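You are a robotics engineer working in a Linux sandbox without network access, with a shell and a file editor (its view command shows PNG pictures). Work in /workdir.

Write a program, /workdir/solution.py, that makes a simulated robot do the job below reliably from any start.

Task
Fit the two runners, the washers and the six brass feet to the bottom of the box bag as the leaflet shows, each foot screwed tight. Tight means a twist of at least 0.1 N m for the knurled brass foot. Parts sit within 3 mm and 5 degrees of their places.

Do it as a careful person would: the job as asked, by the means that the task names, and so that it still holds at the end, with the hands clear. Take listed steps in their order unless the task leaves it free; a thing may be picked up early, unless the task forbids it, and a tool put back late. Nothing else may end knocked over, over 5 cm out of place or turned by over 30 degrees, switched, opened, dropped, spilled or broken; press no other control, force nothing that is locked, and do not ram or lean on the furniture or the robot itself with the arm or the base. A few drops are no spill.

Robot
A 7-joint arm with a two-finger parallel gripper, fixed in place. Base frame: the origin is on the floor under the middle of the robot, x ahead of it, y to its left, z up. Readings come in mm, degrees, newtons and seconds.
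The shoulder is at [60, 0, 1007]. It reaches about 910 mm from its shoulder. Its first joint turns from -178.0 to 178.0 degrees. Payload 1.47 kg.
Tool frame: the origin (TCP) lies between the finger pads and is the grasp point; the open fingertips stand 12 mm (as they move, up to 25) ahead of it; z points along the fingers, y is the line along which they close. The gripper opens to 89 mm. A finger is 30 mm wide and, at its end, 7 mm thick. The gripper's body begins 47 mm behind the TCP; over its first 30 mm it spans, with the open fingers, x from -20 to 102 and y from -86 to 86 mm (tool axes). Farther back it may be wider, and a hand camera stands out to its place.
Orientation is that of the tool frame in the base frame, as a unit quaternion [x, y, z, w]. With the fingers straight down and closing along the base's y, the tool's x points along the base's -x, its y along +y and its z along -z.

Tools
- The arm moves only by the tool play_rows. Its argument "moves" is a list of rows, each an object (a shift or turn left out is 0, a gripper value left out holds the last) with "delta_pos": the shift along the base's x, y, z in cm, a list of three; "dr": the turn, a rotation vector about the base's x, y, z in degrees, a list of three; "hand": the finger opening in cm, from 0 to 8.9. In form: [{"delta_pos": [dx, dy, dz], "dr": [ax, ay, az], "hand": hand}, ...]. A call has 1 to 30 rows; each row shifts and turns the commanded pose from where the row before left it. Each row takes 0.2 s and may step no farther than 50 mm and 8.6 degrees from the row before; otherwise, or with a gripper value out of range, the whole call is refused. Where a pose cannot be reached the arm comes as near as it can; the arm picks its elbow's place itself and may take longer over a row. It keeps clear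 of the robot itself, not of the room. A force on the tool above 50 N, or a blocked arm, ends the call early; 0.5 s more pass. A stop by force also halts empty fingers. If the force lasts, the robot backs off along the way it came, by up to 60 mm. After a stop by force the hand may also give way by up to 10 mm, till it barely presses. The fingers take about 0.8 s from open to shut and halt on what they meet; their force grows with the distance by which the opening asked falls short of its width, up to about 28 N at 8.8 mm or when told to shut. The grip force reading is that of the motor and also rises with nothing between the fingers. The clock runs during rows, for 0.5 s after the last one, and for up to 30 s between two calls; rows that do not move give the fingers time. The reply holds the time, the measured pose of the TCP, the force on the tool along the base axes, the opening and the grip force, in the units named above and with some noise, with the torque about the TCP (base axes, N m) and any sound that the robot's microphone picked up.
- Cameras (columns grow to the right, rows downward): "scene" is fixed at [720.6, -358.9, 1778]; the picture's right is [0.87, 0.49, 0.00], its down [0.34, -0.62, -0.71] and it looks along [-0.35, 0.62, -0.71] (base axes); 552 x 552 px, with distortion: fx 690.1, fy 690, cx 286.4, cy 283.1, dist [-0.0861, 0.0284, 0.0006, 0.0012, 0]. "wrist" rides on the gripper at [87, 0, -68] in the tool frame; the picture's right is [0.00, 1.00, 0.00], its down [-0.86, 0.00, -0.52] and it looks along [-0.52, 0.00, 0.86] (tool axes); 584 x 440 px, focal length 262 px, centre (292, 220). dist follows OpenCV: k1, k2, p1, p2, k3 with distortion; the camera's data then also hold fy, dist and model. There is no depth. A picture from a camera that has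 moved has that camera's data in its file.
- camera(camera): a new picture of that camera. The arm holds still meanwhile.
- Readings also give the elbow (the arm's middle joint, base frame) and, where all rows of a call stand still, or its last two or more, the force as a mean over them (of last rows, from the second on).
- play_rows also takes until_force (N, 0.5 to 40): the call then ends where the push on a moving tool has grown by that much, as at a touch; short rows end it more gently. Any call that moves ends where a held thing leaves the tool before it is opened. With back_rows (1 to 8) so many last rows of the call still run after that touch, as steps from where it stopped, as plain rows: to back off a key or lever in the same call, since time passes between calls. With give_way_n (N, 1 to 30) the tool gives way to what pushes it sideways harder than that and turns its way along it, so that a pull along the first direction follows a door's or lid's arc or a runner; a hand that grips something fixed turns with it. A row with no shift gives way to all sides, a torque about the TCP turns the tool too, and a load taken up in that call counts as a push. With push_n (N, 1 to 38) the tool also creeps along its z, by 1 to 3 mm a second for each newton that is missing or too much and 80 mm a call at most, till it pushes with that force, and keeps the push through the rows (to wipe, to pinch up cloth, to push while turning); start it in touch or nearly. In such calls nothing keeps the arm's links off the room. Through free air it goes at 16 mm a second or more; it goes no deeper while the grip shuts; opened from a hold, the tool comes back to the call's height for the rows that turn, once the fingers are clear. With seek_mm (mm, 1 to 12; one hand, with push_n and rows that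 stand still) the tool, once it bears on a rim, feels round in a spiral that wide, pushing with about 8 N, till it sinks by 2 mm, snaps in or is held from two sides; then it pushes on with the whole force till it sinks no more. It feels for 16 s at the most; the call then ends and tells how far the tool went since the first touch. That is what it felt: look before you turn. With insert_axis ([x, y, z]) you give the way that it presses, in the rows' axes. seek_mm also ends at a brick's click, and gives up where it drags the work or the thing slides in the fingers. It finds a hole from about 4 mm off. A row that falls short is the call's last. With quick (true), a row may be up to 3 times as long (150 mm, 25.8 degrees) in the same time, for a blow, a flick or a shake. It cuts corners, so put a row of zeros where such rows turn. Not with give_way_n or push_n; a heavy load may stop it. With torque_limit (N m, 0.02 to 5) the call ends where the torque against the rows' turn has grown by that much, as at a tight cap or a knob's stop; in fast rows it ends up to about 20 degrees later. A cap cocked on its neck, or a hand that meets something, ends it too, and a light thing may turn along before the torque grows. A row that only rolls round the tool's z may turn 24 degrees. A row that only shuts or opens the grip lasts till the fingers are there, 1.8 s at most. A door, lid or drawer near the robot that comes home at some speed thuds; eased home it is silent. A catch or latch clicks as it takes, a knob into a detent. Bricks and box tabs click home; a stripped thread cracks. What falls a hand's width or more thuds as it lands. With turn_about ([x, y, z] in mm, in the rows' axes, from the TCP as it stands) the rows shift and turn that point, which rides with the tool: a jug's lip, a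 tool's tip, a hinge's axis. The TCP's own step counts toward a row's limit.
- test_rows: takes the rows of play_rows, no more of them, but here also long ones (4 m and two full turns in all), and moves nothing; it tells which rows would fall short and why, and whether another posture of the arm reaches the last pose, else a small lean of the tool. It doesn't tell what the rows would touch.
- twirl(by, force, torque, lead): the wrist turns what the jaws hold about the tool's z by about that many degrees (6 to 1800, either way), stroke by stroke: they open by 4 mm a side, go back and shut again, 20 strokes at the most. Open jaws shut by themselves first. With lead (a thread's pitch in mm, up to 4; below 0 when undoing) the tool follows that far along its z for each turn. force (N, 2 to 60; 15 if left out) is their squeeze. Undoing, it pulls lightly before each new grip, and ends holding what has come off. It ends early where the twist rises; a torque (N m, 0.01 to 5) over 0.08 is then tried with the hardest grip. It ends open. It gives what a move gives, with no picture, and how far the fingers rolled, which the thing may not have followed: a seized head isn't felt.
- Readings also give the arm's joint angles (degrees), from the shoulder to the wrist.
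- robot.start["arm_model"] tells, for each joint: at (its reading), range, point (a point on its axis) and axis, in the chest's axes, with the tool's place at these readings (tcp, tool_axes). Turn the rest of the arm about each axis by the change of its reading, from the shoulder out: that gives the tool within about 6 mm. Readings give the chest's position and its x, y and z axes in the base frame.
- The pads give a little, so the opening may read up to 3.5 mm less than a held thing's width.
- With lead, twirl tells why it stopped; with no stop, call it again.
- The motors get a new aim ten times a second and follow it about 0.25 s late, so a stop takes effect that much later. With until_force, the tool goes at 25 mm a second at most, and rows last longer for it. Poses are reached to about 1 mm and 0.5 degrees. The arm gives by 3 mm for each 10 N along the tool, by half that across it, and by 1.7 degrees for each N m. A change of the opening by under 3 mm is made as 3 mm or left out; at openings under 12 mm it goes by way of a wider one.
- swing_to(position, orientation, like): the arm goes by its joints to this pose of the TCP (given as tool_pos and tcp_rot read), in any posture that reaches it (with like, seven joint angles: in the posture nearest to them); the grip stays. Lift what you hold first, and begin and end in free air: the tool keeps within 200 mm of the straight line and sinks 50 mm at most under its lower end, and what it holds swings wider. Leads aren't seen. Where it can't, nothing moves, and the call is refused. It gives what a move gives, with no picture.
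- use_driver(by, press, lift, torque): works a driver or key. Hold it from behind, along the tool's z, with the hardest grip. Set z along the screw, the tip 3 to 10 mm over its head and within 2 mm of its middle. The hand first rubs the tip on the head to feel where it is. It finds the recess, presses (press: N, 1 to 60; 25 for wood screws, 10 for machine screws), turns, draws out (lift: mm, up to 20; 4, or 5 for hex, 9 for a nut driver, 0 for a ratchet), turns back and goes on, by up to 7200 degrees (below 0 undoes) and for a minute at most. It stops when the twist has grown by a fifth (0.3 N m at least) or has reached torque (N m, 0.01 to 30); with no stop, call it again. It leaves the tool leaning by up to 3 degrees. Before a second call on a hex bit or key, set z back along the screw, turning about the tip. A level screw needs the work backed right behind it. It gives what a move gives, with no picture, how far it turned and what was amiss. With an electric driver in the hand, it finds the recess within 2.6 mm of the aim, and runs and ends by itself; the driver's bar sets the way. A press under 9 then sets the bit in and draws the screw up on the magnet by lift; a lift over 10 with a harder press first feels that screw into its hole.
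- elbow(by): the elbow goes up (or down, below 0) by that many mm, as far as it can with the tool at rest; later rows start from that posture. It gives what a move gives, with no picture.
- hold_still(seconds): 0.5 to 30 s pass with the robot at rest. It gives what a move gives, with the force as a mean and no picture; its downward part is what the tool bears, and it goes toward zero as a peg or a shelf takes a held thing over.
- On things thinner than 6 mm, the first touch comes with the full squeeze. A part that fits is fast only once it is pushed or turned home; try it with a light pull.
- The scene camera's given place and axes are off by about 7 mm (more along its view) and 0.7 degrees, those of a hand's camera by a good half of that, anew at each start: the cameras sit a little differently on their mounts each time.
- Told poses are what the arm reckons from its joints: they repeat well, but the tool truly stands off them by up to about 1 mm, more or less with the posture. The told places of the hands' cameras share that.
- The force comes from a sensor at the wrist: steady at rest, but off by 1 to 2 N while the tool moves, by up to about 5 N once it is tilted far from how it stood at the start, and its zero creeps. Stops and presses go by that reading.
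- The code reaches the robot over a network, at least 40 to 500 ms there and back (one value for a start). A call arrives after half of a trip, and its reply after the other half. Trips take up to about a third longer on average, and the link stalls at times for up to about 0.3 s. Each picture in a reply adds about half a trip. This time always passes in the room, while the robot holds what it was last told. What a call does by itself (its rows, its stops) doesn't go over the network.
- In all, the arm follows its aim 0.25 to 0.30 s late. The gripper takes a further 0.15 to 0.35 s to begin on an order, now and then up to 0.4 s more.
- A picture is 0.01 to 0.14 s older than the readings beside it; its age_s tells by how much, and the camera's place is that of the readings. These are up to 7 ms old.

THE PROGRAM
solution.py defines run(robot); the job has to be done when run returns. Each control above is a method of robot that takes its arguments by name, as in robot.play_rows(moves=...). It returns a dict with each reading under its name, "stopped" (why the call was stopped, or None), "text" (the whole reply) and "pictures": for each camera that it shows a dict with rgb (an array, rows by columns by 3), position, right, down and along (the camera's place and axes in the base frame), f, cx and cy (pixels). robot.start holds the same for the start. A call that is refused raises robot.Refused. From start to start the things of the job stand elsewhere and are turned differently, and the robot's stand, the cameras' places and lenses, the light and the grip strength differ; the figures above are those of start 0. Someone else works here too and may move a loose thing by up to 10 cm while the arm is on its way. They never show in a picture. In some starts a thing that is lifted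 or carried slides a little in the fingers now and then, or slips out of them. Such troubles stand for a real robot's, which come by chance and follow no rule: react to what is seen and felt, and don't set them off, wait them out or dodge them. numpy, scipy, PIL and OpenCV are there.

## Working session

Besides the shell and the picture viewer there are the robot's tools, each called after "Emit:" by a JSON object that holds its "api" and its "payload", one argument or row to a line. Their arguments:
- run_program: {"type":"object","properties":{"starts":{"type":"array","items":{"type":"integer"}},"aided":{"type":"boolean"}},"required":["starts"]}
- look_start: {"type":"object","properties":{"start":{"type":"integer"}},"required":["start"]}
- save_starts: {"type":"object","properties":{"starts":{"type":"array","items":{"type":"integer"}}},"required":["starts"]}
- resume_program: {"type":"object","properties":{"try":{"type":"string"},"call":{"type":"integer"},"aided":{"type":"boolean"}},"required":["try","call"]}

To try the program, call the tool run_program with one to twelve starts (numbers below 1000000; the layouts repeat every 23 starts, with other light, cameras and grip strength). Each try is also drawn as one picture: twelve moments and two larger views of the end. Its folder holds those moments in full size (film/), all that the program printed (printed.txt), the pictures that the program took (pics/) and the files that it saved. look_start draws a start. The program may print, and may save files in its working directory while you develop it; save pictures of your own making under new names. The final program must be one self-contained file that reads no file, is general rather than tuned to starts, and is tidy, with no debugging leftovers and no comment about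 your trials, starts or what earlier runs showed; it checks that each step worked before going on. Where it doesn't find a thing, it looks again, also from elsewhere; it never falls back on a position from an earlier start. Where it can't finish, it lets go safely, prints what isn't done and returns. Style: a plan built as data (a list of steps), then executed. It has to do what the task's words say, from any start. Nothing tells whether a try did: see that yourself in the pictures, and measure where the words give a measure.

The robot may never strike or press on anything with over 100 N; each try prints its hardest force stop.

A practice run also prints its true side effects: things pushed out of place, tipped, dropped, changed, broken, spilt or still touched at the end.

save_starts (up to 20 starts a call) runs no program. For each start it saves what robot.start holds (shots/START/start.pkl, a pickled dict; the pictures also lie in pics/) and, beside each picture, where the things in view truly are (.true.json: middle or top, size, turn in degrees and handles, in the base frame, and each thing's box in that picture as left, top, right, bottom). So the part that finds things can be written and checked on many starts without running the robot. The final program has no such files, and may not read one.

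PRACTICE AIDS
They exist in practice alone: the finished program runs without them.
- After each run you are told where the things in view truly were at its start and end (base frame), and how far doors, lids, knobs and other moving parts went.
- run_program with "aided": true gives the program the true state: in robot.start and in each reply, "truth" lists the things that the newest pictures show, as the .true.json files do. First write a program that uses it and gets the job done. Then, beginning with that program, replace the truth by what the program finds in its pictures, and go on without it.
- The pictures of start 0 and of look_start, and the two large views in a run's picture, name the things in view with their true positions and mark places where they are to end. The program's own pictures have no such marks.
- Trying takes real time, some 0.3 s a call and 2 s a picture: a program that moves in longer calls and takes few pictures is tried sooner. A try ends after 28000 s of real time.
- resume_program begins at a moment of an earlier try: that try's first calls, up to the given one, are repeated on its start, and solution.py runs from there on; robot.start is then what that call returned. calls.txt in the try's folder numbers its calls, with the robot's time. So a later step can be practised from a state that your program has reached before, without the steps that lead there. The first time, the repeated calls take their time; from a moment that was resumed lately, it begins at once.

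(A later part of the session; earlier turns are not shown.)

```bash
cd /workdir; cat src/c_*; cat src/e_*; cat dev/hook.py; cat dev/fast.py
```

```text
# ---------------------------------------------------------------------------------------------
# Obstacles

def patch(shape, corners, margin):
    """A mask of the convex hull of some (column, row) points, grown by a margin."""
    mask = np.zeros(shape, np.uint8)
    cv2.fillConvexPoly(mask, cv2.convexHull(np.rint(corners).astype(np.int32)), 1)
    return cv2.dilate(mask, disc(2 * margin)) > 0


class Terrain:
    """Heights of everything on the bench: what is not seen to be free counts as taken."""

    def __init__(self, views, frame, top, parts):
        self.grid = Grid(frame, (-252, 420), (-560, 460), 2.0)
        self.height = np.full(self.grid.x.shape, TALLEST)
        self.fields = None
        for view in views:
            self.carve(view, parts)
        self.edge = self.find_edge(views)
        self.add_leaflet()
        self.add_bag(top)
        self.height[(self.grid.y > self.edge - 8) | (self.grid.x == self.grid.x.min())] = TABLE
        self.height[self.grid.y > self.edge + WALL_GAP] = 2000
        for part in parts:
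            self.put(part)

    def find_edge(self, views):
        """The table's edge by the wall: a step into shadow that runs all along the bench."""
        strip = Grid(self.grid.frame, (-240, 100), (200, 460), 2.0)
        steps = []
        for view in views:
            light = view.sample(view.tones(1.0)[2], strip.points + UP * TABLE)
            shown = view.shows(strip.points + UP * TABLE)
            steps.append(np.ma.array(light[:, 2:] - light[:, :-2], mask=~(shown[:, 2:] & shown[:, :-2])))
        return strip.y[0, 1 + np.ma.median(np.ma.vstack(steps), axis=0).argmin()]

    def carve(self, view, parts):
        """A line of sight that ends on the table, a board or a part passes over whatever is below."""
        table, low = view.floors()
        for part in parts:
            if view.shows(part.place):
                low |= patch(low.shape, view.project(part.body), 4)
        for level in np.arange(TABLE, TALLEST, 8):
            doubtful = self.height > level
            seen = view.lookup(low if level > TABLE else table, self.grid.points[doubtful] + UP * level)
            self.height[doubtful] = np.where(seen, level, self.height[doubtful])

    def add_leaflet(self):
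        """The leaflet leans back from the front edge of the large hidden patch behind the bag."""
        x, y = self.grid.x, self.grid.y
        hidden = ndimage.binary_opening((self.height > TABLE) & (x > CRADLE_HALF[0] + 10) & (y < self.edge),
                                        np.ones((15, 15)))
        labels, count = ndimage.label(hidden)
        if not count:
            return
        sheet = labels == 1 + np.bincount(labels.ravel())[1:].argmax()
        ys, xs = y[0, sheet.any(0)], x[sheet.argmax(0), 0][sheet.any(0)]
        gap = len(ys) // 4
        slope = np.median((xs[gap:] - xs[:-gap]) / (ys[gap:] - ys[:-gap]))
        offset = np.median(xs - slope * ys)
        ends = (ys + slope * xs)[np.abs(xs - slope * ys - offset) < 5]
        behind, along = x - slope * y - offset, y + slope * x
        under = (behind > -6) & (along > ends.min() - 6) & (along < ends.max() + 6)
        rise = 8 * np.ceil(np.maximum(behind + 2, 0) / np.tan(np.radians(LEAFLET_LEAN)) / 8)
        self.height[under] = np.minimum(TABLE + rise, TALLEST)[under]

    def add_bag(self, top):
        box, height = self.grid.box, self.height
        beside = box(np.add(CRADLE_HALF, 30))
        height[beside & (self.grid.x < CRADLE_HALF[0] + 10)] = np.minimum(
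            height[beside & (self.grid.x < CRADLE_HALF[0] + 10)], TABLE + 24)
        height[box(CRADLE_HALF)] = CRADLE_TOP
        height[box((7, 72), middle=(CRADLE_HALF[0] - 7, 0))] = CRADLE_FLOOR
        height[box((6, 90), middle=(-BAG_HALF[0], 0))] = top - 24
        height[box(BAG_HALF, 15)] = top
        for spot in product(STUD_ROWS, STUD_COLUMNS):
            height[box((3, 3), middle=spot)] = top + STUD_LENGTH

    def under(self, part, margin):
        self.fields = None
        return patch(self.height.shape, np.column_stack(self.grid.cells(part.body)[::-1]), margin)

    def put(self, part):
        mask = self.under(part, 0)
        self.height[mask] = np.maximum(self.height[mask], 2 * np.ceil(part.top / 2))

    def take(self, part):
        """Clear the place where a part lies, down to the table or board under it."""
        if not self.on_bag(part.place):
            mask = self.under(part, 2) & ~self.grid.box(CRADLE_HALF) & (self.grid.y <= self.edge)
            level = TABLE if part.bottom < TABLE + 4 else BOARD
            self.height[mask] = np.minimum(self.height[mask], level)

    def on_bag(self, point):
        return (np.abs(self.grid.frame.local(point)[:2]) < BAG_HALF).all()

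    def level(self, points):
        return self.height[self.grid.cells(points)]

    def hides(self, eye, point):
        line = point + np.linspace(25, 300, 56)[:, None] * unit(eye - point)
        return (self.level(line) > line[:, 2])[line[:, 2] < eye[2]].any()

    def room(self, points):
        """The least sideways distance from the points to anything taller; below 0 inside it."""
        if self.fields is None:
            self.levels = np.r_[0, np.unique(self.height)[:-1]]
            self.fields = np.array([self.distances(self.height > level) for level in self.levels])
        layer = np.searchsorted(self.levels, points[..., 2], side="right") - 1
        return ndimage.map_coordinates(self.fields, [layer, *self.grid.index(points).T],
                                       order=1, mode="nearest").min()

    def distances(self, taken):
        outside, inside = (np.minimum(cv2.distanceTransform(mask.astype(np.uint8), cv2.DIST_L2, 5), 30)
                           for mask in (~taken, taken))
        return ((outside - inside + taken - 0.5) * self.grid.cell).astype(np.float32)


def loft(*sections, spacing):
    """Points on a skin stretched over closed outlines that have equally many corners."""
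    points = []
    for near, far in zip(map(np.array, sections), map(np.array, sections[1:])):
        for share in np.linspace(0, 1, int(norm(far - near).max() / spacing) + 2):
            ring = near + share * (far - near)
            points += [np.linspace(a, b, int(norm(b - a) / spacing) + 1, endpoint=False)
                       for a, b in zip(ring, np.roll(ring, 1, axis=0))]
    return np.vstack(points)


def oblong(z, xs, ys):
    return [(xs[i], ys[j], z) for i, j in ((0, 0), (0, 1), (1, 1), (1, 0))]


def octagon(z, thick, thin, wide):
    half = [(-thin, wide), (thin, wide), (thick, 15), (thick, -15)]
    return [(sign * x, sign * y, z) for sign in (1, -1) for x, y in half]


HOUSING = np.vstack([
    loft(octagon(-48, 19, 16, 48), octagon(-78, 33, 21, 52), octagon(-150, 38, 24, 48), spacing=8),
    loft(oblong(-82, (-56.5, -30), (-15, 15)), oblong(-120, (-56.5, -30), (-15, 15)), spacing=7),
    loft(oblong(-63, (76, 98), (-13, 13)), oblong(-76, (70, 104), (-13, 13)),
         oblong(-98, (78, 104), (-13, 13)), spacing=8),
    np.linspace((75, 0, -85), (35, 0, -120), 8),
    lathe(*[(40, z) for z in range(-150, -290, -20)], count=16)])


def retreat(opening):
    """How far the fingers draw back on their links as the jaws open."""
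    return FINGER_LINK - np.sqrt(FINGER_LINK ** 2 - (opening / 2 - 9) ** 2)


@lru_cache(512)
def fingers(opening):
    """Points on both fingers and, apart from them, on their knuckles."""
    inner, back, across = opening / 2, retreat(opening), (-FINGER_HALF, FINGER_HALF)
    finger = loft(oblong(FINGER_TIP - back, across, (inner, inner + FINGER_THICKNESS)),
                  oblong(-22 - back, across, (inner, inner + 13)), spacing=5)
    knuckle = loft(oblong(-24 - back, (-7, 7), (inner, inner + 14)),
                   oblong(-46 - back, (-7, 7), (inner, min(inner + 49, 86))),
                   oblong(-74, (-7, 7), (inner, 54)), spacing=8)
    return [np.vstack([points, points * [1, -1, 1]]) for points in (finger, knuckle)]


class Body:
    """What the arm can reach, and the space that its hand and wrist take up."""

    def __init__(self, start):
        model = start["arm_model"]
        joints, tool_z = np.array(model["point"]), np.array(model["tool_axes"][2])
        self.shoulder = start["chest position"] + joints[1] @ np.array(start["chest axes"])
        self.upper_arm, self.forearm = norm(joints[3] - joints[1]), norm(joints[5] - joints[3])
        self.hand_length = (model["tcp"] - joints[5]) @ tool_z
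        self.wrist_offset = norm(np.cross(model["tcp"] - joints[5], tool_z))

    def azimuth(self, place):
        return bearing(place - self.shoulder)

    def twist(self, pose):
        """Roughly the angle of the last joint."""
        return wrap(self.azimuth(pose.place) - pose.yaw)

    def between(self, start, goal, step):
        """Poses on the straight way to a goal; the yaw goes round where the last joint allows."""
        swing = (wrap(self.azimuth(goal.place) - self.azimuth(start.place))
                 - self.twist(goal) + self.twist(start))
        turns = np.array([swing, goal.pitch - start.pitch, goal.roll - start.roll])
        count = int(max(norm(goal.place - start.place) / step, norm(turns) / 7.5)) + 1
        return [Pose(start.place + share * (goal.place - start.place),
                     *(share * turns + [start.yaw, start.pitch, start.roll]))
                for share in np.arange(1, count + 1) / count]

    def wrist(self, pose):
        along = pose.axes[2]
        heel = pose.place - self.hand_length * along
        inward = self.shoulder - heel
        return heel + self.wrist_offset * unit(inward - (inward @ along) * along)

    def slack(self, pose):
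        """How far the wrist is from its outer and inner limits."""
        stretch = norm(self.wrist(pose) - self.shoulder)
        return min(self.upper_arm + self.forearm - stretch, stretch - 150)

    def posture(self, pose):
        """Roughly the joint angles with the elbow at its highest."""
        def corner(a, b, opposite):
            return np.degrees(np.arccos(np.clip((a * a + b * b - opposite ** 2) / (2 * a * b), -1, 1)))

        reach = self.wrist(pose) - self.shoulder
        outward, stretch = heading(bearing(reach)), norm(reach)
        forearm = (np.degrees(np.arctan2(reach @ outward, -reach[2]))
                   - corner(self.forearm, stretch, self.upper_arm) - FOREARM_CRANK)
        elbow = 180 + ELBOW_CRANK - corner(self.upper_arm, self.forearm, stretch)
        hand = np.degrees(np.arctan2(pose.axes[2] @ outward, -pose.axes[2, 2]))
        return np.array([bearing(reach), 180 - elbow - forearm, 0, elbow, 0, forearm - hand, self.twist(pose)])

    def points(self, pose, opening):
        """Points on the hand and the wrist; all but the fingers are lowered by a margin."""
        finger, knuckle = fingers(opening)
        wrist = self.wrist(pose)
        inward = unit(self.shoulder - wrist)
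        right = unit(np.cross(UP, inward))
        forearm = [wrist + back * inward + side * right - (48 - 0.2 * max(back, 0)) * UP
                   for back in range(-40, 130, 20) for side in range(-45, 106, 15)]
        rest = np.vstack([pose.world(knuckle), pose.world(HOUSING), forearm])
        return np.vstack([pose.world(finger), rest - 4 * UP])


# ---------------------------------------------------------------------------------------------
# The arm

class Arm:
    """Moves the tool and keeps track of the pose that it was last told to take."""

    def __init__(self, robot):
        self.robot, self.reading = robot, robot.start
        self.body = Body(robot.start)
        self.aim = self.pose

    @property
    def pose(self):
        return Pose.read(self.reading)

    @property
    def width(self):
        return self.reading["grip_width"]

    @property
    def contorted(self):
        """Whether the posture has drifted far from the plain one."""
        joints = self.reading["joint angles"]
        return abs(joints[2]) > 50 or abs(joints[4]) > 90 or joints[5] < 10

    def call(self, name, **arguments):
        try:
            reply = getattr(self.robot, name)(**arguments)
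        except self.robot.Refused as refusal:
            raise Refusal(f"{name} was refused: {refusal}") from None
        if "tool_pos" in reply:
            self.reading = reply
        return reply

    def act(self, name, **arguments):
        """A call that leaves the tool where it sees fit. Returns why it stopped, if it did."""
        stopped = self.call(name, **arguments)["stopped"]
        self.aim = self.pose
        return stopped

    def play(self, rows, **options):
        """Play rows that should end at the aim. Returns why the arm stopped short of it, if it did."""
        for done in range(0, len(rows), 30):
            stopped = self.call("play_rows", moves=rows[done:done + 30], **options)["stopped"]
            if stopped:
                self.aim = self.pose
                return stopped
        miss = norm(self.pose.place - self.aim.place)
        if miss > 0.8 or np.degrees((self.pose.turn * self.aim.turn.inv()).magnitude()) > 0.5:
            self.aim = self.pose
        return "it fell short" if miss > 4 else None

    def follow(self, corners, step=35, **options):
        """Go through poses in straight lines. Returns why the arm stopped, if it did."""
        poses = [self.aim]
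        for corner in corners:
            poses += self.body.between(poses[-1], corner, step)
        rows = [{"delta_pos": ((b.place - a.place) / 10).tolist(),
                 "dr": (b.turn * a.turn.inv()).as_rotvec(degrees=True).tolist()}
                for a, b in zip(poses, poses[1:])]
        self.aim = poses[-1]
        return self.play(rows + [{}, {}, {}], **options)

    def move(self, *corners, **options):
        stopped = self.follow(corners, **options)
        if stopped:
            raise Setback(f"the arm was stopped: {stopped}")

    def feel(self, path, force):
        """Creep along closely spaced poses until something is touched. Returns how far short it ended."""
        way = unit(path[-1].place - self.aim.place)
        self.follow(path, until_force=force)
        return (path[-1].place - self.pose.place) @ way

    def settle(self):
        """Press down lightly and give way to the sides, so that a stud centres the hole that is on it."""
        return self.act("play_rows", moves=[{}] * 14, push_n=3, give_way_n=1.5, insert_axis=[0, 0, -1])

    def lift_elbow(self):
        """The elbow drifts aside as the arm moves about; the plans take it to be at its highest."""
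        if abs(self.reading["joint angles"][2]) > 20:
            self.act("elbow", by=300)

    def grip(self, opening):
        self.play([{"hand": opening / 10}, {}, {}])

    def swing(self, goal):
        """Go to a pose by the joints, into the plain elbow-up posture."""
        stopped = self.act("swing_to", position=goal.place.tolist(),
                           orientation=goal.turn.as_quat().tolist(), like=self.body.posture(goal).tolist())
        if stopped:
            raise Setback(f"the arm was stopped: {stopped}")
        self.act("hold_still", seconds=0.5)

    def picture(self, camera="wrist"):
        return self.call("camera", camera=camera)["pictures"][camera]




# ---- development hook
import pickle, traceback, time as _time
LOG = []; REAL = {}
def _note(*a): print(' '.join(np.array2string(np.asarray(x,float),precision=1,suppress_small=True,max_line_width=200) if isinstance(x,(np.ndarray,list,float)) else str(x) for x in a), file=_F, flush=True)
_F = open('trace.txt','w')
_call = Arm.call
def _logged(self, name, **k):
    t0=_time.time(); r = _call(self, name, **k); n = len(LOG)+1; REAL[name]=REAL.get(name,0)+_time.time()-t0
    keep = {x: r[x] for x in r if x not in ('pictures',)}
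    if name == 'camera': keep['picture'] = r['pictures'][k['camera']]
    LOG.append((name, k, keep))
    if name != 'camera' and (r['stopped'] or name != 'play_rows' or 'sound' in r['text'] or 'until_force' in k or 'push_n' in k):
        _note(' ', n, name, f"t{r['t']:.0f}", np.array(r['tool_pos']), 'F', np.array(r['ft_force']), 'g', r['grip_width'], 'J', np.array(r['joint angles'])[[0,1,2,4,5,6]].round(), str(r['stopped'])[:60], [x for x in r['text'].split('\n') if 'sound' in x or 'rolled' in x].__repr__())
    return r
Arm.call = _logged
def _truth(part):
    T = [o for n,k,r in LOG[-12:] for o in (r.get('truth') or []) if part.kind.name in o['name'] and 'rest' not in o['name']][::-1]
    T = [o for o in (LOG[-1][2].get('truth') or []) if part.kind.name in o['name'] and 'rest' not in o['name']]
    if not T: return ''
    o = min(T, key=lambda o: norm(o['centre']-part.place)); return f"true-est {np.round(o['centre']-part.place,1)} tilt {o['tilt']}"
_adjust, _depth = adjust, [0]
def adjust(part, views, *a, **k):
    r = _adjust(part, views, *a, **k)
    caller = traceback.extract_stack(limit=3); who = caller[1].name if not caller[1].name.startswith('<') else caller[0].name
    if who not in ('detect','locate','map'): _note('   ', len(LOG), who, part.kind.name, 'shift', r[0].place-part.place, f'tilt {r[0].tilt:.1f} err {r[1]:.2f}', _truth(r[0]))
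    return r
_locate = locate
def locate(part, views):
    r = _locate(part, views)
    _note('   ', len(LOG), 'locate', part.kind.name, part.place, *(['None'] if r is None else ['shift', r.place-part.place, f'tilt {r.tilt:.0f}', _truth(r)]))
    return r
_grasp = Planner.grasp
def _g(self, part, sh):
    v = _grasp(self, part, sh)
    if not v: _note('    nograsp', self.frame.local(part.place)); return v
    h = Hold.of(part, v.pose)
    _note('    grasp', self.frame.local(part.place), f'yaw {wrap(v.pose.yaw-self.frame.yaw):.0f} p {v.pose.pitch:.0f} r {v.pose.roll:.0f} o {v.opening:.0f} room {v.room:.0f} slack {self.body.slack(v.pose):.0f}', h.middle, f'lean {h.lean:.0f}')
    return v
Planner.grasp = _g
_dragging = Planner.dragging
def _d(self, part, seed):
    vs = _dragging(self, part, seed)
    for v in vs: _note('    drag', self.frame.local(v.pose.place), f'yaw {wrap(v.pose.yaw-self.frame.yaw):.0f} p {v.pose.pitch:.0f} r {v.pose.roll:.0f} o {v.opening:.0f} room {v.room:.0f}')
    return vs
Planner.dragging = _d
_rest = Planner.resting_place
def _r(self, hold, top, taken):
    v = _rest(self, hold, top, taken); q = hold.part(v.pose)
    _note('    rest', self.frame.local(q.place), f'yaw {wrap(v.pose.yaw-self.frame.yaw):.0f} p {v.pose.pitch:.0f} o {v.opening:.0f} room {v.room:.0f} tilt {q.tilt:.0f}')
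    return v
Planner.resting_place = _r
_lower = Job.lower
def _l(self, seat):
    try: _lower(self, seat)
    finally:
        if self.visit: _note('    depth', seat.kind.name, f'{self.top + STUD_LENGTH - seat.bottom - self.rejoin():.1f}', f'lean {np.degrees(np.arccos(min(1,-self.visit.pose.axes[2,2]))):.1f}')
Job.lower = _l
_map = Job.map
def _m(self, views):
    _map(self, views); _note('    map', len(LOG), [sum(p.kind is k for p in self.stock) for k in STACK].__repr__(), 'edge', self.planner.terrain.edge, 'top', self.top, self.mount)
Job.map = _m
_attempt = attempt
def attempt(job, step):
    _note('#', len(LOG), step.title); LOG_JOB[:] = [job]
    return _attempt(job, step)
LOG_JOB = []
_init = Setback.__init__
def _si(self, m): _note('  !!', len(LOG), m); _init(self, m)
Setback.__init__ = _si
_run = run
def run(robot):
    t0 = _time.time()
    try: _run(robot)
    finally:
        j = LOG_JOB[0]
        _note('real', round(_time.time()-t0), 'calls', len(LOG), 't', j.arm.reading['t'], {k:round(v) for k,v in REAL.items()})
        pickle.dump(dict(log=LOG, mount=j.mount, grey=j.grey, top=j.top, frame=j.frame and (j.frame.origin, j.frame.yaw)), open('log.pkl','wb'))

# ---- fast mode: only start the thread
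def _short(self):
    self.hold = None; self.arm.act("twirl", by=300, lead=THREAD_PITCH, torque=TORQUE)
Job.tighten = _short
_confirm = Job.confirm
Job.confirm = lambda self, seat: _confirm(self, seat.nudged(UP * 4) if seat.kind is FOOT else seat)
```

```bash
cd /workdir; cat src/b_*; ls runs | tail -30; cat dev/ed.py dev/off.py dev/tr.sh dev/mkresume.py dev/t56.py
```

```text
# ---------------------------------------------------------------------------------------------
# Pictures

@dataclass(frozen=True)
class Edges:
    """Points of a body's outline in one view, and the places where they were seen."""
    view: "View"
    points: np.ndarray
    normals: np.ndarray
    pixels: np.ndarray
    share: float

    def misses(self, points):
        return ((self.view.project(points) - self.pixels) * self.normals).sum(axis=1)


def disc(diameter):
    size = int(diameter) | 1
    return cv2.getStructuringElement(cv2.MORPH_ELLIPSE, (size, size))


class View:
    """A picture with its camera. Colours are taken relative to `grey`, the table's colour."""

    def __init__(self, picture, mount=np.zeros(6), grey=np.full(3, 120.0)):
        self.rgb = np.asarray(picture["rgb"], np.float32)
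        self.size = np.array(self.rgb.shape[1::-1])
        self.told = (np.array(picture["position"], float),
                     np.column_stack([picture[name] for name in ("right", "down", "along")]))
        self.focal = np.array([picture["f"], picture.get("fy", picture["f"])])
        self.middle = np.array([picture["cx"], picture["cy"]])
        self.bend = np.array(picture.get("dist", (0, 0)), float)[:2]
        self.grey = grey
        self.remount(mount)

    def remount(self, mount):
        """Correct the told camera pose by a shift and a turn in the camera's own axes."""
        place, axes = self.told
        self.place = place + axes @ mount[:3]
        self.axes = axes @ Rot.from_rotvec(mount[3:], degrees=True).as_matrix()

    def project(self, points):
        local = (points - self.place) @ self.axes
        flat = local[..., :2] / np.maximum(local[..., 2:], 1e-3)
        if self.bend.any():
            square = np.minimum((flat ** 2).sum(-1, keepdims=True), 1.0)
            flat = flat * (1 + self.bend[0] * square + self.bend[1] * square ** 2)
        return flat * self.focal + self.middle

    def shows(self, points):
        pixels = self.project(points)
        return ((pixels > 1) & (pixels < self.size - 2)).all(axis=-1)

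    def sample(self, image, points):
        """The image's values at a 2-D array of points; 0 outside the picture."""
        pixels = np.clip(self.project(points), -9999, 9999).astype(np.float32)
        return cv2.remap(image.astype(np.float32), pixels[..., 0], pixels[..., 1], cv2.INTER_LINEAR)

    def lookup(self, mask, points):
        pixels = np.rint(np.clip(self.project(points), 0, self.size - 1)).astype(int)
        return mask[pixels[..., 1], pixels[..., 0]] & self.shows(points)

    def colours(self, blur):
        smooth = (cv2.GaussianBlur(self.rgb, (0, 0), blur) + 4) / (self.grey + 4)
        return smooth.astype(np.float32).transpose(2, 0, 1)

    def tones(self, blur):
        """Redness, yellowness and brightness as logarithms of ratios; 0 on the table."""
        red, green, blue = np.log(self.colours(blur))
        return red - green, green - blue, green

    @cached_property
    def brass(self):
        red, green, blue = np.log(self.colours(0.5) + 0.03)
        return np.clip(2 * green - red - blue, 0, 0.45)

    @cached_property
    def knurl(self):
        """Brass, also where it mirrors the bag's leather."""
        red, _, blue = np.log(self.colours(0.5) + 0.03)
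        return np.clip(red - blue - 0.8, self.brass, 0.45)

    @cached_property
    def dark(self):
        red, _, blue = self.colours(0.5)
        return 0.4 * blue - red

    @cached_property
    def rubber(self):
        """Dark and without colour, also against leather in shadow."""
        return self.dark - 0.5 * np.clip(self.tones(1.0)[0], 0.05, 0.4)

    @cached_property
    def tan(self):
        red, green, blue = np.log(self.colours(0.8) + 0.03)
        return np.clip(np.minimum(2 * (red - green - 0.17), green - blue), 0, 0.3)

    @cached_property
    def colourless(self):
        redness, yellowness, light = self.tones(1.0)
        return (np.hypot(redness - 0.05, yellowness - 0.03) < 0.17) & (light < -0.1)

    @cached_property
    def black(self):
        redness, yellowness, light = self.tones(0.8)
        return (redness < 0.17) & (yellowness < 0.25) & (light < -0.35)

    def leather(self):
        redness, yellowness, _ = self.tones(1.0)
        return (redness > 0.2) & (yellowness < 0.35 * redness)

    def floors(self):
        """Masks of the bare table, and of table and wooden boards together."""
        redness, yellowness, light = self.tones(1.3)
        table = ((np.abs(redness + 0.005) < 0.033) & (np.abs(yellowness) < 0.05)
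                 & (light > -0.8) & (light < 0.45))
        wood = (np.abs(redness - 0.22) < 0.065) & (np.abs(yellowness - 0.3) < 0.1) & (light > -0.7)
        table, wood = (ndimage.binary_opening(mask, np.ones((4, 4))) for mask in (table, wood))
        return table, ndimage.binary_closing(table | wood, np.ones((5, 5)))

    def rim(self, body, count=36):
        """Evenly spaced points of a convex body's outline, with their outward normals."""
        pixels = self.project(body)
        corners = cv2.convexHull(pixels.astype(np.float32), returnPoints=False).ravel()
        corners = np.r_[corners, corners[0]]
        lengths = np.r_[0, np.cumsum(norm(np.diff(pixels[corners], axis=0)))]
        marks = (np.arange(count) + 0.5) / count * lengths[-1]
        points = np.column_stack([np.interp(marks, lengths, column) for column in body[corners].T])
        along = np.diff(pixels[corners], axis=0)[np.searchsorted(lengths, marks) - 1]
        return points, unit(along[:, ::-1] * [1, -1])

    def edges(self, cue, body, slack):
        """Where `cue` falls off around a body that is up to `slack` pixels from its given place."""
        if self.shows(body).mean() < 0.6:
            return None
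        points, normals = self.rim(body)
        points, normals = points[self.shows(points)], normals[self.shows(points)]
        image, pixels = getattr(self, cue), self.project(points)
        softness = 1.3 if norm(body - self.place).mean() < 135 else 0.8

        def fall(places):
            inner, outer = (cv2.remap(image, (places + step * normals).astype(np.float32), None,
                                      cv2.INTER_LINEAR) for step in (-softness, softness))
            return inner - outer

        shifts = np.array(list(product(range(-slack, slack + 1), repeat=2)))
        fits = np.sqrt(np.maximum(fall(pixels + shifts[:, None]), 0)).mean(axis=1)
        pixels = pixels + shifts[fits.argmax()]
        steps = np.arange(-3, 3.01, 0.25)[:, None]
        falls = np.maximum(fall(pixels + steps[..., None] * normals), 1e-6)
        peaks = (falls * np.exp(-steps ** 2 / 16)).argmax(axis=0)
        weights = falls ** 3 * (np.abs(steps - steps[peaks, 0]) < 1.3)
        pixels = pixels + ((weights * steps).sum(axis=0) / weights.sum(axis=0))[:, None] * normals
        sharp = (falls.max(axis=0) > 0.08) & (np.abs(steps[peaks, 0]) < 2.9)
        if sharp.mean() < 0.4:
            return None
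        return Edges(self, points[sharp], normals[sharp], pixels[sharp], sharp.mean())


def find_leather(view):
    """Points of the largest patch of maroon leather, taken to lie level with the bag's bottom."""
    grid = Grid(Frame((0, 0), 0), (-900, 1000), (-1000, 1000), 2.0)
    mask = ndimage.binary_opening(view.sample(view.leather(), grid.points + UP * BAG_TOP) > 0.5,
                                  np.ones((9, 9)))
    labels, count = ndimage.label(mask)
    if not count:
        return np.zeros((0, 3))
    return grid.points[labels == 1 + np.bincount(labels.ravel())[1:].argmax()]


def table_colour(views, frame):
    """The commonest colour around the bag."""
    points = Grid(frame, (-230, 130), (-300, 300), 6.0).points + UP * TABLE
    colours = np.vstack([view.sample(cv2.GaussianBlur(view.rgb, (0, 0), 1.5), points)[view.shows(points)]
                         for view in views])
    hues = -np.diff(np.log(colours + 4))
    counts, edges = np.histogramdd(hues, [np.arange(-0.4, 0.4, 0.01)] * 2)
    peak = np.unravel_index(ndimage.gaussian_filter(counts, 1).argmax(), counts.shape)
    return np.median(colours[norm(hues - edges[0][list(peak)] - 0.005) < 0.03], axis=0)


def calibrate(views, frame):
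    """Fit the camera's mounting error and the bag's place to the studs' outlines in all views."""
    bodies = [stud(0).body + [x, y, STUD_LENGTH] for x, y in product(STUD_ROWS, STUD_COLUMNS)]

    def misfit(guess):
        for view in views:
            view.remount(guess[:6])
        bag = Frame(guess[6:8], guess[9])
        misses = [edges.misses(bag.world(points + UP * guess[8])) + guess[10] for edges, points in seen]
        return np.concatenate(misses + [guess[:6] * 0.05])

    guess = np.r_[np.zeros(6), frame.origin[:2], BAG_TOP, frame.yaw, 0.0]
    for slack in (22, 6, 1):
        frame, top = Frame(guess[6:8], guess[9]), UP * guess[8]
        found = [view.edges("brass", frame.world(body + top), slack) for view in views for body in bodies]
        seen = [(edges, frame.local(edges.points) - top) for edges in found if edges]
        if len(seen) < 20:
            raise Setback("the studs are not seen")
        guess = least_squares(misfit, guess, loss="cauchy", f_scale=0.25 + slack / 4).x
        error = np.median(np.abs(misfit(guess)))
    if error > 0.7:
        raise Setback("the studs do not agree between the pictures")
    return guess[:6], Frame(guess[6:8], guess[9]), guess[8]


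def spots(view, kind, grid, level):
    """Where round marks of a kind's size and colour appear, if they are at this level; two feet may touch."""
    diameter = np.ptp(kind.marks[-1][1][:, 0]) / grid.cell
    points = grid.points + UP * level
    cue = view.sample(view.brass if kind is FOOT else -view.colours(0.5)[0], points)
    if kind is FOOT:
        mask, fitting, sizes = cue > 0.24, np.ones_like(cue), (0.65, 1.55)
    elif kind is WASHER:
        mask = cue > 0.72 * cv2.morphologyEx(cue, cv2.MORPH_OPEN, disc(1.5 * diameter))
        fitting, sizes = view.sample(view.colourless, points), (0.8, 1.3)
    else:
        mask = cue > 0.82 * cv2.morphologyEx(cue, cv2.MORPH_OPEN, disc(2.2 * diameter))
        fitting, sizes = view.sample(view.tan > 0.2, points), (0.6, 1.7)
    mask = ndimage.binary_opening(ndimage.binary_fill_holes(mask), disc(0.5 * diameter))
    fitting = ndimage.uniform_filter(fitting, int(17 / grid.cell))
    found = []
    for contour in cv2.findContours(mask.astype(np.uint8), cv2.RETR_EXTERNAL, cv2.CHAIN_APPROX_NONE)[0]:
        (column, row), across, angle = cv2.minAreaRect(contour)
        short, long = (np.sort(across) + 1) / diameter
        if not sizes[0] < short < sizes[1] or fitting[int(row), int(column)] <= 0.5:
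            continue
        ends = [0] if long < sizes[1] else [-0.5, 0.5] if kind is FOOT and long < 2 * sizes[1] else []
        along = heading(angle + 90 * np.argmax(across))[1::-1] * (long - 1.1) * diameter
        found += [grid.frame.world([*(grid.corner + ([row, column] + end * along) * grid.cell), level])
                  for end in ends]
    return found


def triangulate(views, kind, grid, level):
    """Marks near this level on which at least two views agree."""
    rays = [(view.place, spot) for view in views for spot in spots(view, kind, grid, level)]
    if not rays:
        return []
    eyes, hits = np.array(rays).transpose(1, 0, 2)
    across = np.eye(3) - np.einsum("ni,nj->nij", unit(hits - eyes), unit(hits - eyes))

    def crossing(chosen):
        return np.linalg.solve(across[chosen].sum(0), np.einsum("nij,nj->i", across[chosen], hits[chosen]))

    options = []
    for pair in map(list, combinations(range(len(rays)), 2)):
        if norm(np.diff(hits[pair], axis=0)) < 20 and norm(np.diff(eyes[pair], axis=0)) > 40:
            misses = norm(np.einsum("nij,nj->ni", across, crossing(pair) - hits))
            if misses[pair].max() < 1.5 and abs(crossing(pair)[2] - level) < 16:
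                options.append(((misses < 3).sum() - misses[pair].max(), crossing(misses < 3)))
    marks = []
    for _, mark in sorted(options, key=lambda option: -option[0]):
        if all(norm((mark - other)[:2]) > 14 for other in marks):
            marks.append(mark)
    return marks


def detect(views, kind, grid, level):
    """Parts of a kind that lie on or a little above this level, the clearest first."""
    marks = triangulate(views, kind, grid, level + 10)
    if kind is RUNNER:
        parts = [Part(kind, (one + other - UP * kind.height) / 2, about_z(bearing(one - other)))
                 for one, other in combinations(marks, 2)
                 if abs(norm(one - other) - np.ptp(STUD_COLUMNS)) < 4
                 and norm(marks - (one + other) / 2).min() < 5]
    else:
        parts = [Part(kind, mark) for mark in marks]
    found = []
    for part in parts:
        fits = [adjust(part, [view], 5 * view.axes.T[:2], slacks=(2,))[1] for view in views]
        if np.sort(fits)[1] < 1.1:
            found.append((np.sort(fits)[1], part))
    return [part for _, part in sorted(found, key=first)]


def stray_washers(views, frame, top, fitted):
    """Roughly where loose washers are on the bag, however they lie: it is black there in most views."""
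    grid = Grid(frame, *[(4 - half, half - 4) for half in BAG_HALF], 1.5)
    points = grid.points + UP * (top + 9)
    votes = sum(view.sample(view.black, points) for view in views)
    black = votes > 0.65 * np.maximum(sum(view.shows(points) for view in views), 3)
    for part in fitted:
        black &= (part.kind is RUNNER) | (norm((points - part.place)[..., :2]) > 15)
    labels, count = ndimage.label(ndimage.binary_opening(black, np.ones((2, 2))))
    patches = [points[labels == label + 1] for label in range(count)]
    return [Part(WASHER, patch.mean(axis=0) - 2 * UP) for patch in patches if len(patch) >= 15]


def adjust(part, views, shifts, twists=(), slacks=(6, 1)):
    """Fit a part to its edges; `shifts` and `twists` are the motions to be expected of it.

    Returns the part, the mean miss in pixels and the number of views that showed it.
    """
    shifts, twists = np.reshape(shifts, (-1, 3)), np.reshape(twists, (-1, 3))
    amounts = np.zeros(len(shifts) + len(twists) + 1)

    def moved(by):
        return part.nudged(by[:len(shifts)] @ shifts, by[len(shifts):-1] @ twists)

    def misfit(by):
        trial = moved(by)
        misses = [edges.misses(trial.place + trial.turn.apply(points)) for edges, points in seen]
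        return np.r_[np.concatenate(misses) + by[-1] / 4, by]

    for slack in slacks:
        fitted = moved(amounts)
        found = [view.edges(cue, points, slack) for view in views for cue, points in fitted.marks()]
        seen = [(edges, fitted.turn.inv().apply(edges.points - fitted.place)) for edges in found if edges]
        if not seen:
            return part, np.inf, 0
        amounts = least_squares(misfit, amounts, loss="soft_l1", f_scale=0.4, xtol=1e-3, ftol=1e-3).x
    error = np.minimum(np.abs(misfit(amounts)[:-len(amounts)]), 2).mean()
    share = np.mean([edges.share for edges, _ in seen])
    return moved(amounts), error + (1 - share), len({edges.view for edges, _ in seen})


def hole_contrast(foot, views):
    """How much darker than its surroundings the hole is, where the pose would put it in sight."""
    ring = foot.place + foot.turn.apply(np.vstack([lathe((r, FOOT.side[0]), count=8) for r in (1, 5)]))
    contrasts = []
    for view in views:
        if -foot.axis @ unit(view.place - foot.place) > 0.4:
            hole, face = np.median(view.sample(view.rgb[..., 0], ring.reshape(2, 8, 3)), axis=1)
            contrasts.append(1 - hole / max(face, 1))
    return np.mean(contrasts) if contrasts else None


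def attitudes(part):
    """The ways in which a loose part may lie, the likeliest first."""
    if part.kind is RUNNER:
        return [part]
    others = ([(180, 0), *product([90], range(0, 360, 60))] if part.kind is FOOT
              else product((45, 90), range(0, 360, 45)))
    return [replace(part, turn=Rot.from_euler("yz", angles, degrees=True)) for angles in [(0, 0), *others]]


def locate(rough, views):
    """A part's exact pose from two or more views, or None if they do not show it there."""
    anywhere, fits = 10 * np.eye(3), []
    for guess in attitudes(rough):
        guess = adjust(guess, views, anywhere, 10 * UP, slacks=(10,))[0]
        fit, error, count = adjust(guess, views, anywhere, 20 * np.eye(3), slacks=(2, 1, 0))
        contrast = hole_contrast(fit, views) if rough.kind is FOOT else None
        doubt = 0 if contrast is None else np.clip(0.3 - contrast, -0.2, 0.3)
        fits.append((error + doubt if count >= 2 and norm(fit.place - rough.place) < 13 else np.inf, fit))
        if rough.kind is WASHER and fits[-1][0] < 0.5:
            break
    error, part = min(fits, key=first)
    if error > 1.0:
        return None
    if part.kind is WASHER and part.tilt > 90:
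        part = replace(part, turn=part.turn * Rot.from_quat([1, 0, 0, 0]))
    lean = part.tilt - 90 * round(part.tilt / 90)
    resting = part.nudged(np.zeros(3), unit(np.cross(part.axis, UP) + 1e-9) * lean)
    resting, resting_error, _ = adjust(resting, views, anywhere, 20 * UP, slacks=(1, 0))
    if abs(lean) > (4 if part.kind is RUNNER else 12) and error < 0.75 * resting_error:
        return part
    if part.kind is WASHER and abs(resting.bottom - PEG_SHOULDER) < 2:
        return adjust(resting.nudged(UP * (PEG_SHOULDER - resting.bottom)), views, anywhere[:2], slacks=(1,))[0]
    return resting


032_start36
033_start28
033_start5
034_start5
035_start28
035_start5
036_start35
036_start37
036_start38
036_start39
036_start40
036_start41
036_start42
036_start43
036_start44
036_start45
036_start51
036_start56
037_start46
037_start47
037_start48
037_start49
037_start50
037_start52
037_start53
037_start54
037_start55
037_start57
037_start59
037_start62
def sub(p,*pairs):
    p='/workdir/src/'+p.replace('.py','')+'.py'; s=open(p).read()
    for a,b in zip(pairs[::2],pairs[1::2]):
        assert s.count(a)==1,(s.count(a),a)
        s=s.replace(a,b)
    open(p,'w').write(s)
def between(p,a,b,new):
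    p='/workdir/src/'+p.replace('.py','')+'.py'; s=open(p).read(); i=s.index(a); j=s.index(b,i) if b else len(s)
    open(p,'w').write(s[:i]+new+s[j:])
import sys,pickle,glob,json,time; sys.path.insert(0,'dev')
for fn in sorted(glob.glob('src/[a-z]_*.py')): exec(compile(open(fn).read(),fn,'exec'))
from show import tile
np.set_printoptions(linewidth=200,suppress=True,precision=1)
def load13(s):
    log=pickle.load(open(f'runs/013_start{s}/log.pkl','rb')); c,f=dict(log)['frame']; fr=Frame(c,f)
    pics=[r['pictures']['wrist'] for t,r in log if t in('first','survey','bag')]
    grey=table_colour([View(p) for p in pics[:7]],fr); V=[View(p,grey=grey) for p in pics]
    mount,fr,top=calibrate(V,fr); T={}
    for t,r in log:
        if t in('first','survey'):
            for o in r['truth']: T[(o['name'],tuple(o['centre']))]=o
    return V,mount,fr,top,list(T.values())
class Log:
    def __init__(s,name):
        d=pickle.load(open(f'runs/{name}/log.pkl','rb')); s.log=d['log']; s.mount=d['mount']; s.grey=d['grey']; s.top=d['top']; s.frame=Frame(*d['frame']); s.name=name
        s.trace=open(f'runs/{name}/trace.txt').read().split('\n')
    def view(s,n): return View(s.log[n-1][2]['picture'],s.mount,s.grey)
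    def pose(s,n):
        while 'tool_pos' not in s.log[n-1][2]: n-=1
        return Pose.read(s.log[n-1][2])
    def truth(s,n,name,near):
        T=[o for o in s.log[n-1][2]['truth'] if name in o['name'] and 'rest' not in o['name']]
        return min(T,key=lambda o:norm(o['centre']-near))
    def calls(s,tag): return [int(l.split()[0]) for l in s.trace if tag in l]
def survey(L, k=0):
    """planner and parts from the k-th survey of a logged run"""
    n=L.calls('    map ')[k] if False else [int(l.split()[1]) for l in L.trace if l.startswith('    map ')][k]
    cams=[i+1 for i,(name,a,r) in enumerate(L.log[:n]) if name=='camera']
    cams=cams[-11:-4] if k==0 else cams[-7:]
    V=[L.view(i) for i in cams]; g=Grid(L.frame,(-300,280),(-440,380),1.5)
    PP=[adjust(p,V,5*np.eye(3))[0] for kind in STACK for p in detect(V,kind,g,TABLE)]
    s=int(L.name.split('start')[1]); body=Body(pickle.load(open(f'shots/{s%23}/start.pkl','rb')))
    return Planner(body,Terrain(V,L.frame,L.top,PP)),PP,V
def why(pl,p,pose,opening):
    pts=pl.body.points(pose,opening); r=np.array([pl.terrain.room(q[None]) for q in pts]); k=r.argmin()
    return f"room {r.min():.1f} at {pl.frame.local(pts[k])} tool {pose.axes@(pts[k]-pose.place)} reach {pl.reaches(pose)} slack {pl.body.slack(pose):.0f} bend {pl.body.posture(pose)[5]:.0f}"
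#!/bin/sh
# setbacks with context
f=runs/$1/trace.txt
grep -B${2:-4} '!!' $f | cut -c1-${3:-170}
tail -1 $f
# usage: mkresume.py RUN CALL "step title" NSTEPS "python run before the steps"
import sys,pickle,base64,zlib,cv2,numpy as np
sys.path.insert(0,'dev')
run,call,title,count=sys.argv[1],int(sys.argv[2]),sys.argv[3],int(sys.argv[4]); extra=sys.argv[5] if len(sys.argv)>5 else 'pass'
d=pickle.load(open(f'runs/{run}/log.pkl','rb')); tr=open(f'runs/{run}/trace.txt').read().split('\n')
maps=[int(l.split()[1]) for l in tr if l.startswith('    map ') and int(l.split()[1])<=call]
cams=[i for i,(nm,a,r) in enumerate(d['log'][:maps[-1]]) if nm=='camera']; cams=cams[-7:] if len(maps)>1 else cams[-11:-4]
st=pickle.load(open(f"shots/{int(run.split('start')[1])%23}/start.pkl",'rb'))
blob=dict(mount=d['mount'],grey=d['grey'],top=d['top'],frame=d['frame'],pics=[d['log'][i][2]['picture'] for i in cams],st={k:st[k] for k in('arm_model','chest position','chest axes')})
open('solution.py','a').write(f'''
import base64, zlib
_D = pickle.loads(zlib.decompress(base64.b64decode({base64.b64encode(zlib.compress(pickle.dumps(blob)))!r})))
def _run(robot):
    for k, v in _D['st'].items(): robot.start.setdefault(k, v)
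    job = Job(robot); job.mount, job.grey, job.top, job.frame = _D['mount'], _D['grey'], _D['top'], Frame(*_D['frame'])
    plan = make_plan(); k = [i for i, s in enumerate(plan) if {title!r} in s.title][0]
    job.fitted = [job.seat(*s.arguments) for s in plan[1:k]]
    job.map([View(p, job.mount, job.grey) for p in _D['pics']]); job.stock = None; job.surveys = 1; LOG_JOB[:] = [job]
    {extra}
    for step in plan[k:k + {count}]:
        print(step.title, attempt(job, step))
''')
exec(open('dev/off.py').read())
run,k,xy=eval(sys.argv[1])
L=Log(run); pl,PP,V=survey(L,k)
p=min(PP,key=lambda p:norm(pl.frame.local(p.place)[:2]-xy)); pl.terrain.take(p); p=Part(FOOT,pl.frame.world([*xy,746.75]))
_r=refine
def refine(cost,start,spread,seed):
    r=_r(cost,start,spread,seed); print("     ",r-np.array([1,0,0,0,0,1])*pl.frame.yaw,round(cost(r),1),flush=True); return r
for seed in range(int(sys.argv[2])):
    t0=time.time()
    try:
        vs=pl.dragging(p,seed)
        print(seed,f'{time.time()-t0:.0f}s')
        for v in vs: print('   ',pl.frame.local(v.pose.place),f'yaw {wrap(v.pose.yaw-pl.frame.yaw):.0f} p {v.pose.pitch:.0f} r {v.pose.roll:.0f} o {v.opening:.0f} room {v.room:.1f} {pl.room([v.pose],v.opening):.1f} slack {pl.body.slack(v.pose):.0f}',flush=True)
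    except Setback as e: print(seed,'no',f'{time.time()-t0:.0f}s',flush=True)
```

```bash
cd /workdir; dev/tr.sh 037_start46 6 200 | head -80; echo ======; dev/tr.sh 037_start48 3 200 | head -120
```

```text
    42 locate runner [233.3 350.  759.2] shift [ 0.2 -0.   0. ] tilt 0 true-est [ 0.5  0.1 -0.2] tilt 0
    grasp [-191.2    7.   759.2] yaw 86 p 0 r 0 o 38 room 12 slack 165 [ 0.   0.  19.9] lean -0
  44 elbow t69 [233.9 350.4 940.2] F [ 0.  -0.2 -0.4] g 38. J [109. -19. -43. -15.  59. -55.] None []
    46 last_look runner shift [ 0.  -0.4  0. ] tilt 0.0 err 0.35 true-est [ 0.5  0.5 -0.2] tilt 0
  47 play_rows t77 [233.  349.5 779.1] F [ 0.   0.4 -0.2] g 38. J [112.  10. -46.  14.  29. -78.] None []
  49 play_rows t81 [233.4 349.5 940.5] F [ 0.3 -0.1 -0.3] g 0. J [110. -19. -44. -15.  60. -55.] stopped in row 8: the held thing left the tool; the commande []
  !! 49 the arm was stopped: stopped in row 8: the held thing left the tool; the commanded pose is now the measured one
--
    nograsp [-164.1    6.6  759. ]
    drag [-201.2   -3.6  791.2] yaw -60 p -2 r -14 o 72 room 12
    drag [-224.   -30.1  791.2] yaw -60 p -2 r -14 o 72 room 12
    drag [-246.9  -56.6  791.2] yaw -60 p -2 r -14 o 72 room 12
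  81 play_rows t152 [233.7 335.7 791. ] F [ 0.  -0.6  1.9] g 72.4 J [68. 11. -5. -0. 49. 79.] stopped in row 20: the force on the tool changed by as much  []
  82 play_rows t158 [239.2 267.  785.3] F [-0.5  1.4  4.4] g 74. J [65.  2. -7. -3. 44. 75.] None []
  !! 82 the runner lay in too tight a place and had to be drawn out
real 1544 calls 475 t 1048.6 {'play_rows': 1031, 'camera': 101, 'swing_to': 2, 'hold_still': 1, 'elbow': 30, 'twirl': 314}
======
    333 locate foot [760.1 149.7 746.5] shift [ 0.1  0.5 -1.4] tilt 0 true-est [-0.2  1.8  1.9] tilt 0
    grasp [106.2 -22.9 745.1] yaw -44 p -1 r 2 o 36 room -1 slack 1 [-11.8   0.   21.9] lean -1
  336 play_rows t765 [769.5 144.4 817.4] F [ 0.9 -0.2 -0.1] g 36. J [ 13.  74. -11.  12.  82.  52.] stopped in row 12: the force on the tool changed by as much  []
  !! 336 the arm was stopped: stopped in row 12: the force on the tool changed by as much as was asked; the commanded pose now lies on the row's line, as far along as the tool got
--
  367 play_rows t824 [699.2 398.  772.9] F [ 0.3 -0.5 -0.5] g 30.3 J [ 28.  66.   9. -14.  53.  24.] None []
    rest [  0.  -42.5 869.3] yaw 0 p 12 o 30 room 8 tilt 0
  370 play_rows t830 [657.7 308.5 939.8] F [ 0.6 -0.7 -0.6] g 0. J [ 21.  33.  10. -11.  57.  24.] stopped in row 3: the held thing left the tool; the commande []
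  !! 370 the arm was stopped: stopped in row 3: the held thing left the tool; the commanded pose is now the measured one
    376 locate foot [760.1 149.6 747. ] shift [ 0.4  0.3 -0.7] tilt 0 true-est [-0.4  2.1  0.7] tilt 0
    grasp [106.4 -23.2 746.3] yaw -44 p -2 r 3 o 36 room -1 slack 3 [-11.8   0.   21.3] lean -2
  379 play_rows t881 [769.8 144.5 820.6] F [ 0.7 -0.2 -0.9] g 36. J [11. 71. -1.  4. 78. 54.] stopped in row 11: the force on the tool changed by as much  []
  !! 379 the arm was stopped: stopped in row 11: the force on the tool changed by as much as was asked; the commanded pose now lies on the row's line, as far along as the tool got
--
    465 locate foot [759.9 149.5 746.7] shift [ 0.2  0.7 -1. ] tilt 0 true-est [-0.1  1.8  1.3] tilt 0
    grasp [106.1 -22.9 745.7] yaw -44 p -2 r 2 o 34 room -0 slack 1 [-11.4  -0.   21.7] lean -2
  468 play_rows t1145 [769.1 144.  817.9] F [ 1.9 -0.1 -0.8] g 34. J [12. 71. -5.  8. 78. 52.] stopped in row 12: the force on the tool changed by as much  []
  !! 468 the arm was stopped: stopped in row 12: the force on the tool changed by as much as was asked; the commanded pose now lies on the row's line, as far along as the tool got
--
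    494 locate foot [760.1 149.7 747. ] shift [ 0.4  0.3 -0.7] tilt 0 true-est [-0.5  2.   0.7] tilt 0
    grasp [106.5 -23.1 746.3] yaw -44 p -3 r 3 o 34 room -0 slack 1 [-11.4   0.   21.7] lean -3
  497 play_rows t1229 [769.  140.1 812.2] F [ 1.3 -0.1 -0.9] g 33.7 J [10. 72. -2.  6. 79. 53.] stopped in row 12: the force on the tool changed by as much  []
  !! 497 the arm was stopped: stopped in row 12: the force on the tool changed by as much as was asked; the commanded pose now lies on the row's line, as far along as the tool got
--
    522 locate foot [760.  149.5 746.3] shift [ 0.4  0.9 -0.9] tilt 0 true-est [-0.4  1.6  1.6] tilt 0
    grasp [106.4 -22.7 745.4] yaw -44 p -1 r 2 o 36 room -0 slack 1 [-11.7   0.   21.5] lean -1
  525 play_rows t1315 [770.1 145.  818. ] F [ 0.5 -0.1 -0.5] g 35.7 J [ 14.  71. -10.  11.  79.  52.] stopped in row 12: the force on the tool changed by as much  []
  !! 525 the arm was stopped: stopped in row 12: the force on the tool changed by as much as was asked; the commanded pose now lies on the row's line, as far along as the tool got
--
  550 elbow t1357 [765.8  44.  840.5] F [ 0.6 -0.4 -0.6] g 29.9 J [-12.  50.  25. -24.  54.  16.] None []
  553 elbow t1361 [663.2  73.4 924.9] F [ 0.4 -0.4 -0.7] g 29.9 J [ 5. 21.  3. -3. 50. 10.] None []
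    554 locate foot [788.9 183.9 747.5] None
  !! 554 the foot is not where it was seen
--
    580 locate foot [760.1 149.7 747.2] shift [ 0.1  0.5 -0.9] tilt 0 true-est [-0.2  1.9  0.8] tilt 0
    grasp [106.2 -22.9 746.2] yaw -44 p -2 r 2 o 35 room -0 slack 1 [-11.8   0.   21.2] lean -2
  583 play_rows t1444 [769.3 144.  820.9] F [ 0.4  0.  -0.9] g 35.4 J [11. 71. -2.  5. 78. 54.] stopped in row 11: the force on the tool changed by as much  []
  !! 583 the arm was stopped: stopped in row 11: the force on the tool changed by as much as was asked; the commanded pose now lies on the row's line, as far along as the tool got
--
    608 locate foot [760.1 149.6 747. ] shift [ 0.3  0.8 -1.5] tilt 0 true-est [-0.4  1.6  1.5] tilt 0
    grasp [106.4 -22.7 745.5] yaw -44 p -1 r 1 o 35 room -0 slack 1 [-11.9   0.   21.3] lean -1
  611 play_rows t1530 [769.7 143.9 818.8] F [ 0.6 -0.1 -0.5] g 34.3 J [ 14.  72. -10.  12.  80.  53.] stopped in row 11: the force on the tool changed by as much  []
  !! 611 the arm was stopped: stopped in row 11: the force on the tool changed by as much as was asked; the commanded pose now lies on the row's line, as far along as the tool got
--
    map 633 [0, 0, 2] edge 328. top 862.6 [ 0.2  4.3  8.9  0.2 -0.   0.5]
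  636 elbow t1573 [782.5  48.3 865.6] F [ 0.7 -0.6 -0.8] g 29.9 J [-19.  45.  25.  10.  34. -57.] None []
    639 locate foot [776.2 172.1 753.9] None
  !! 639 the foot is not where it was seen
real 2305 calls 704 t 1742.1 {'play_rows': 1442, 'camera': 123, 'swing_to': 4, 'hold_still': 3, 'elbow': 49, 'twirl': 294}
```

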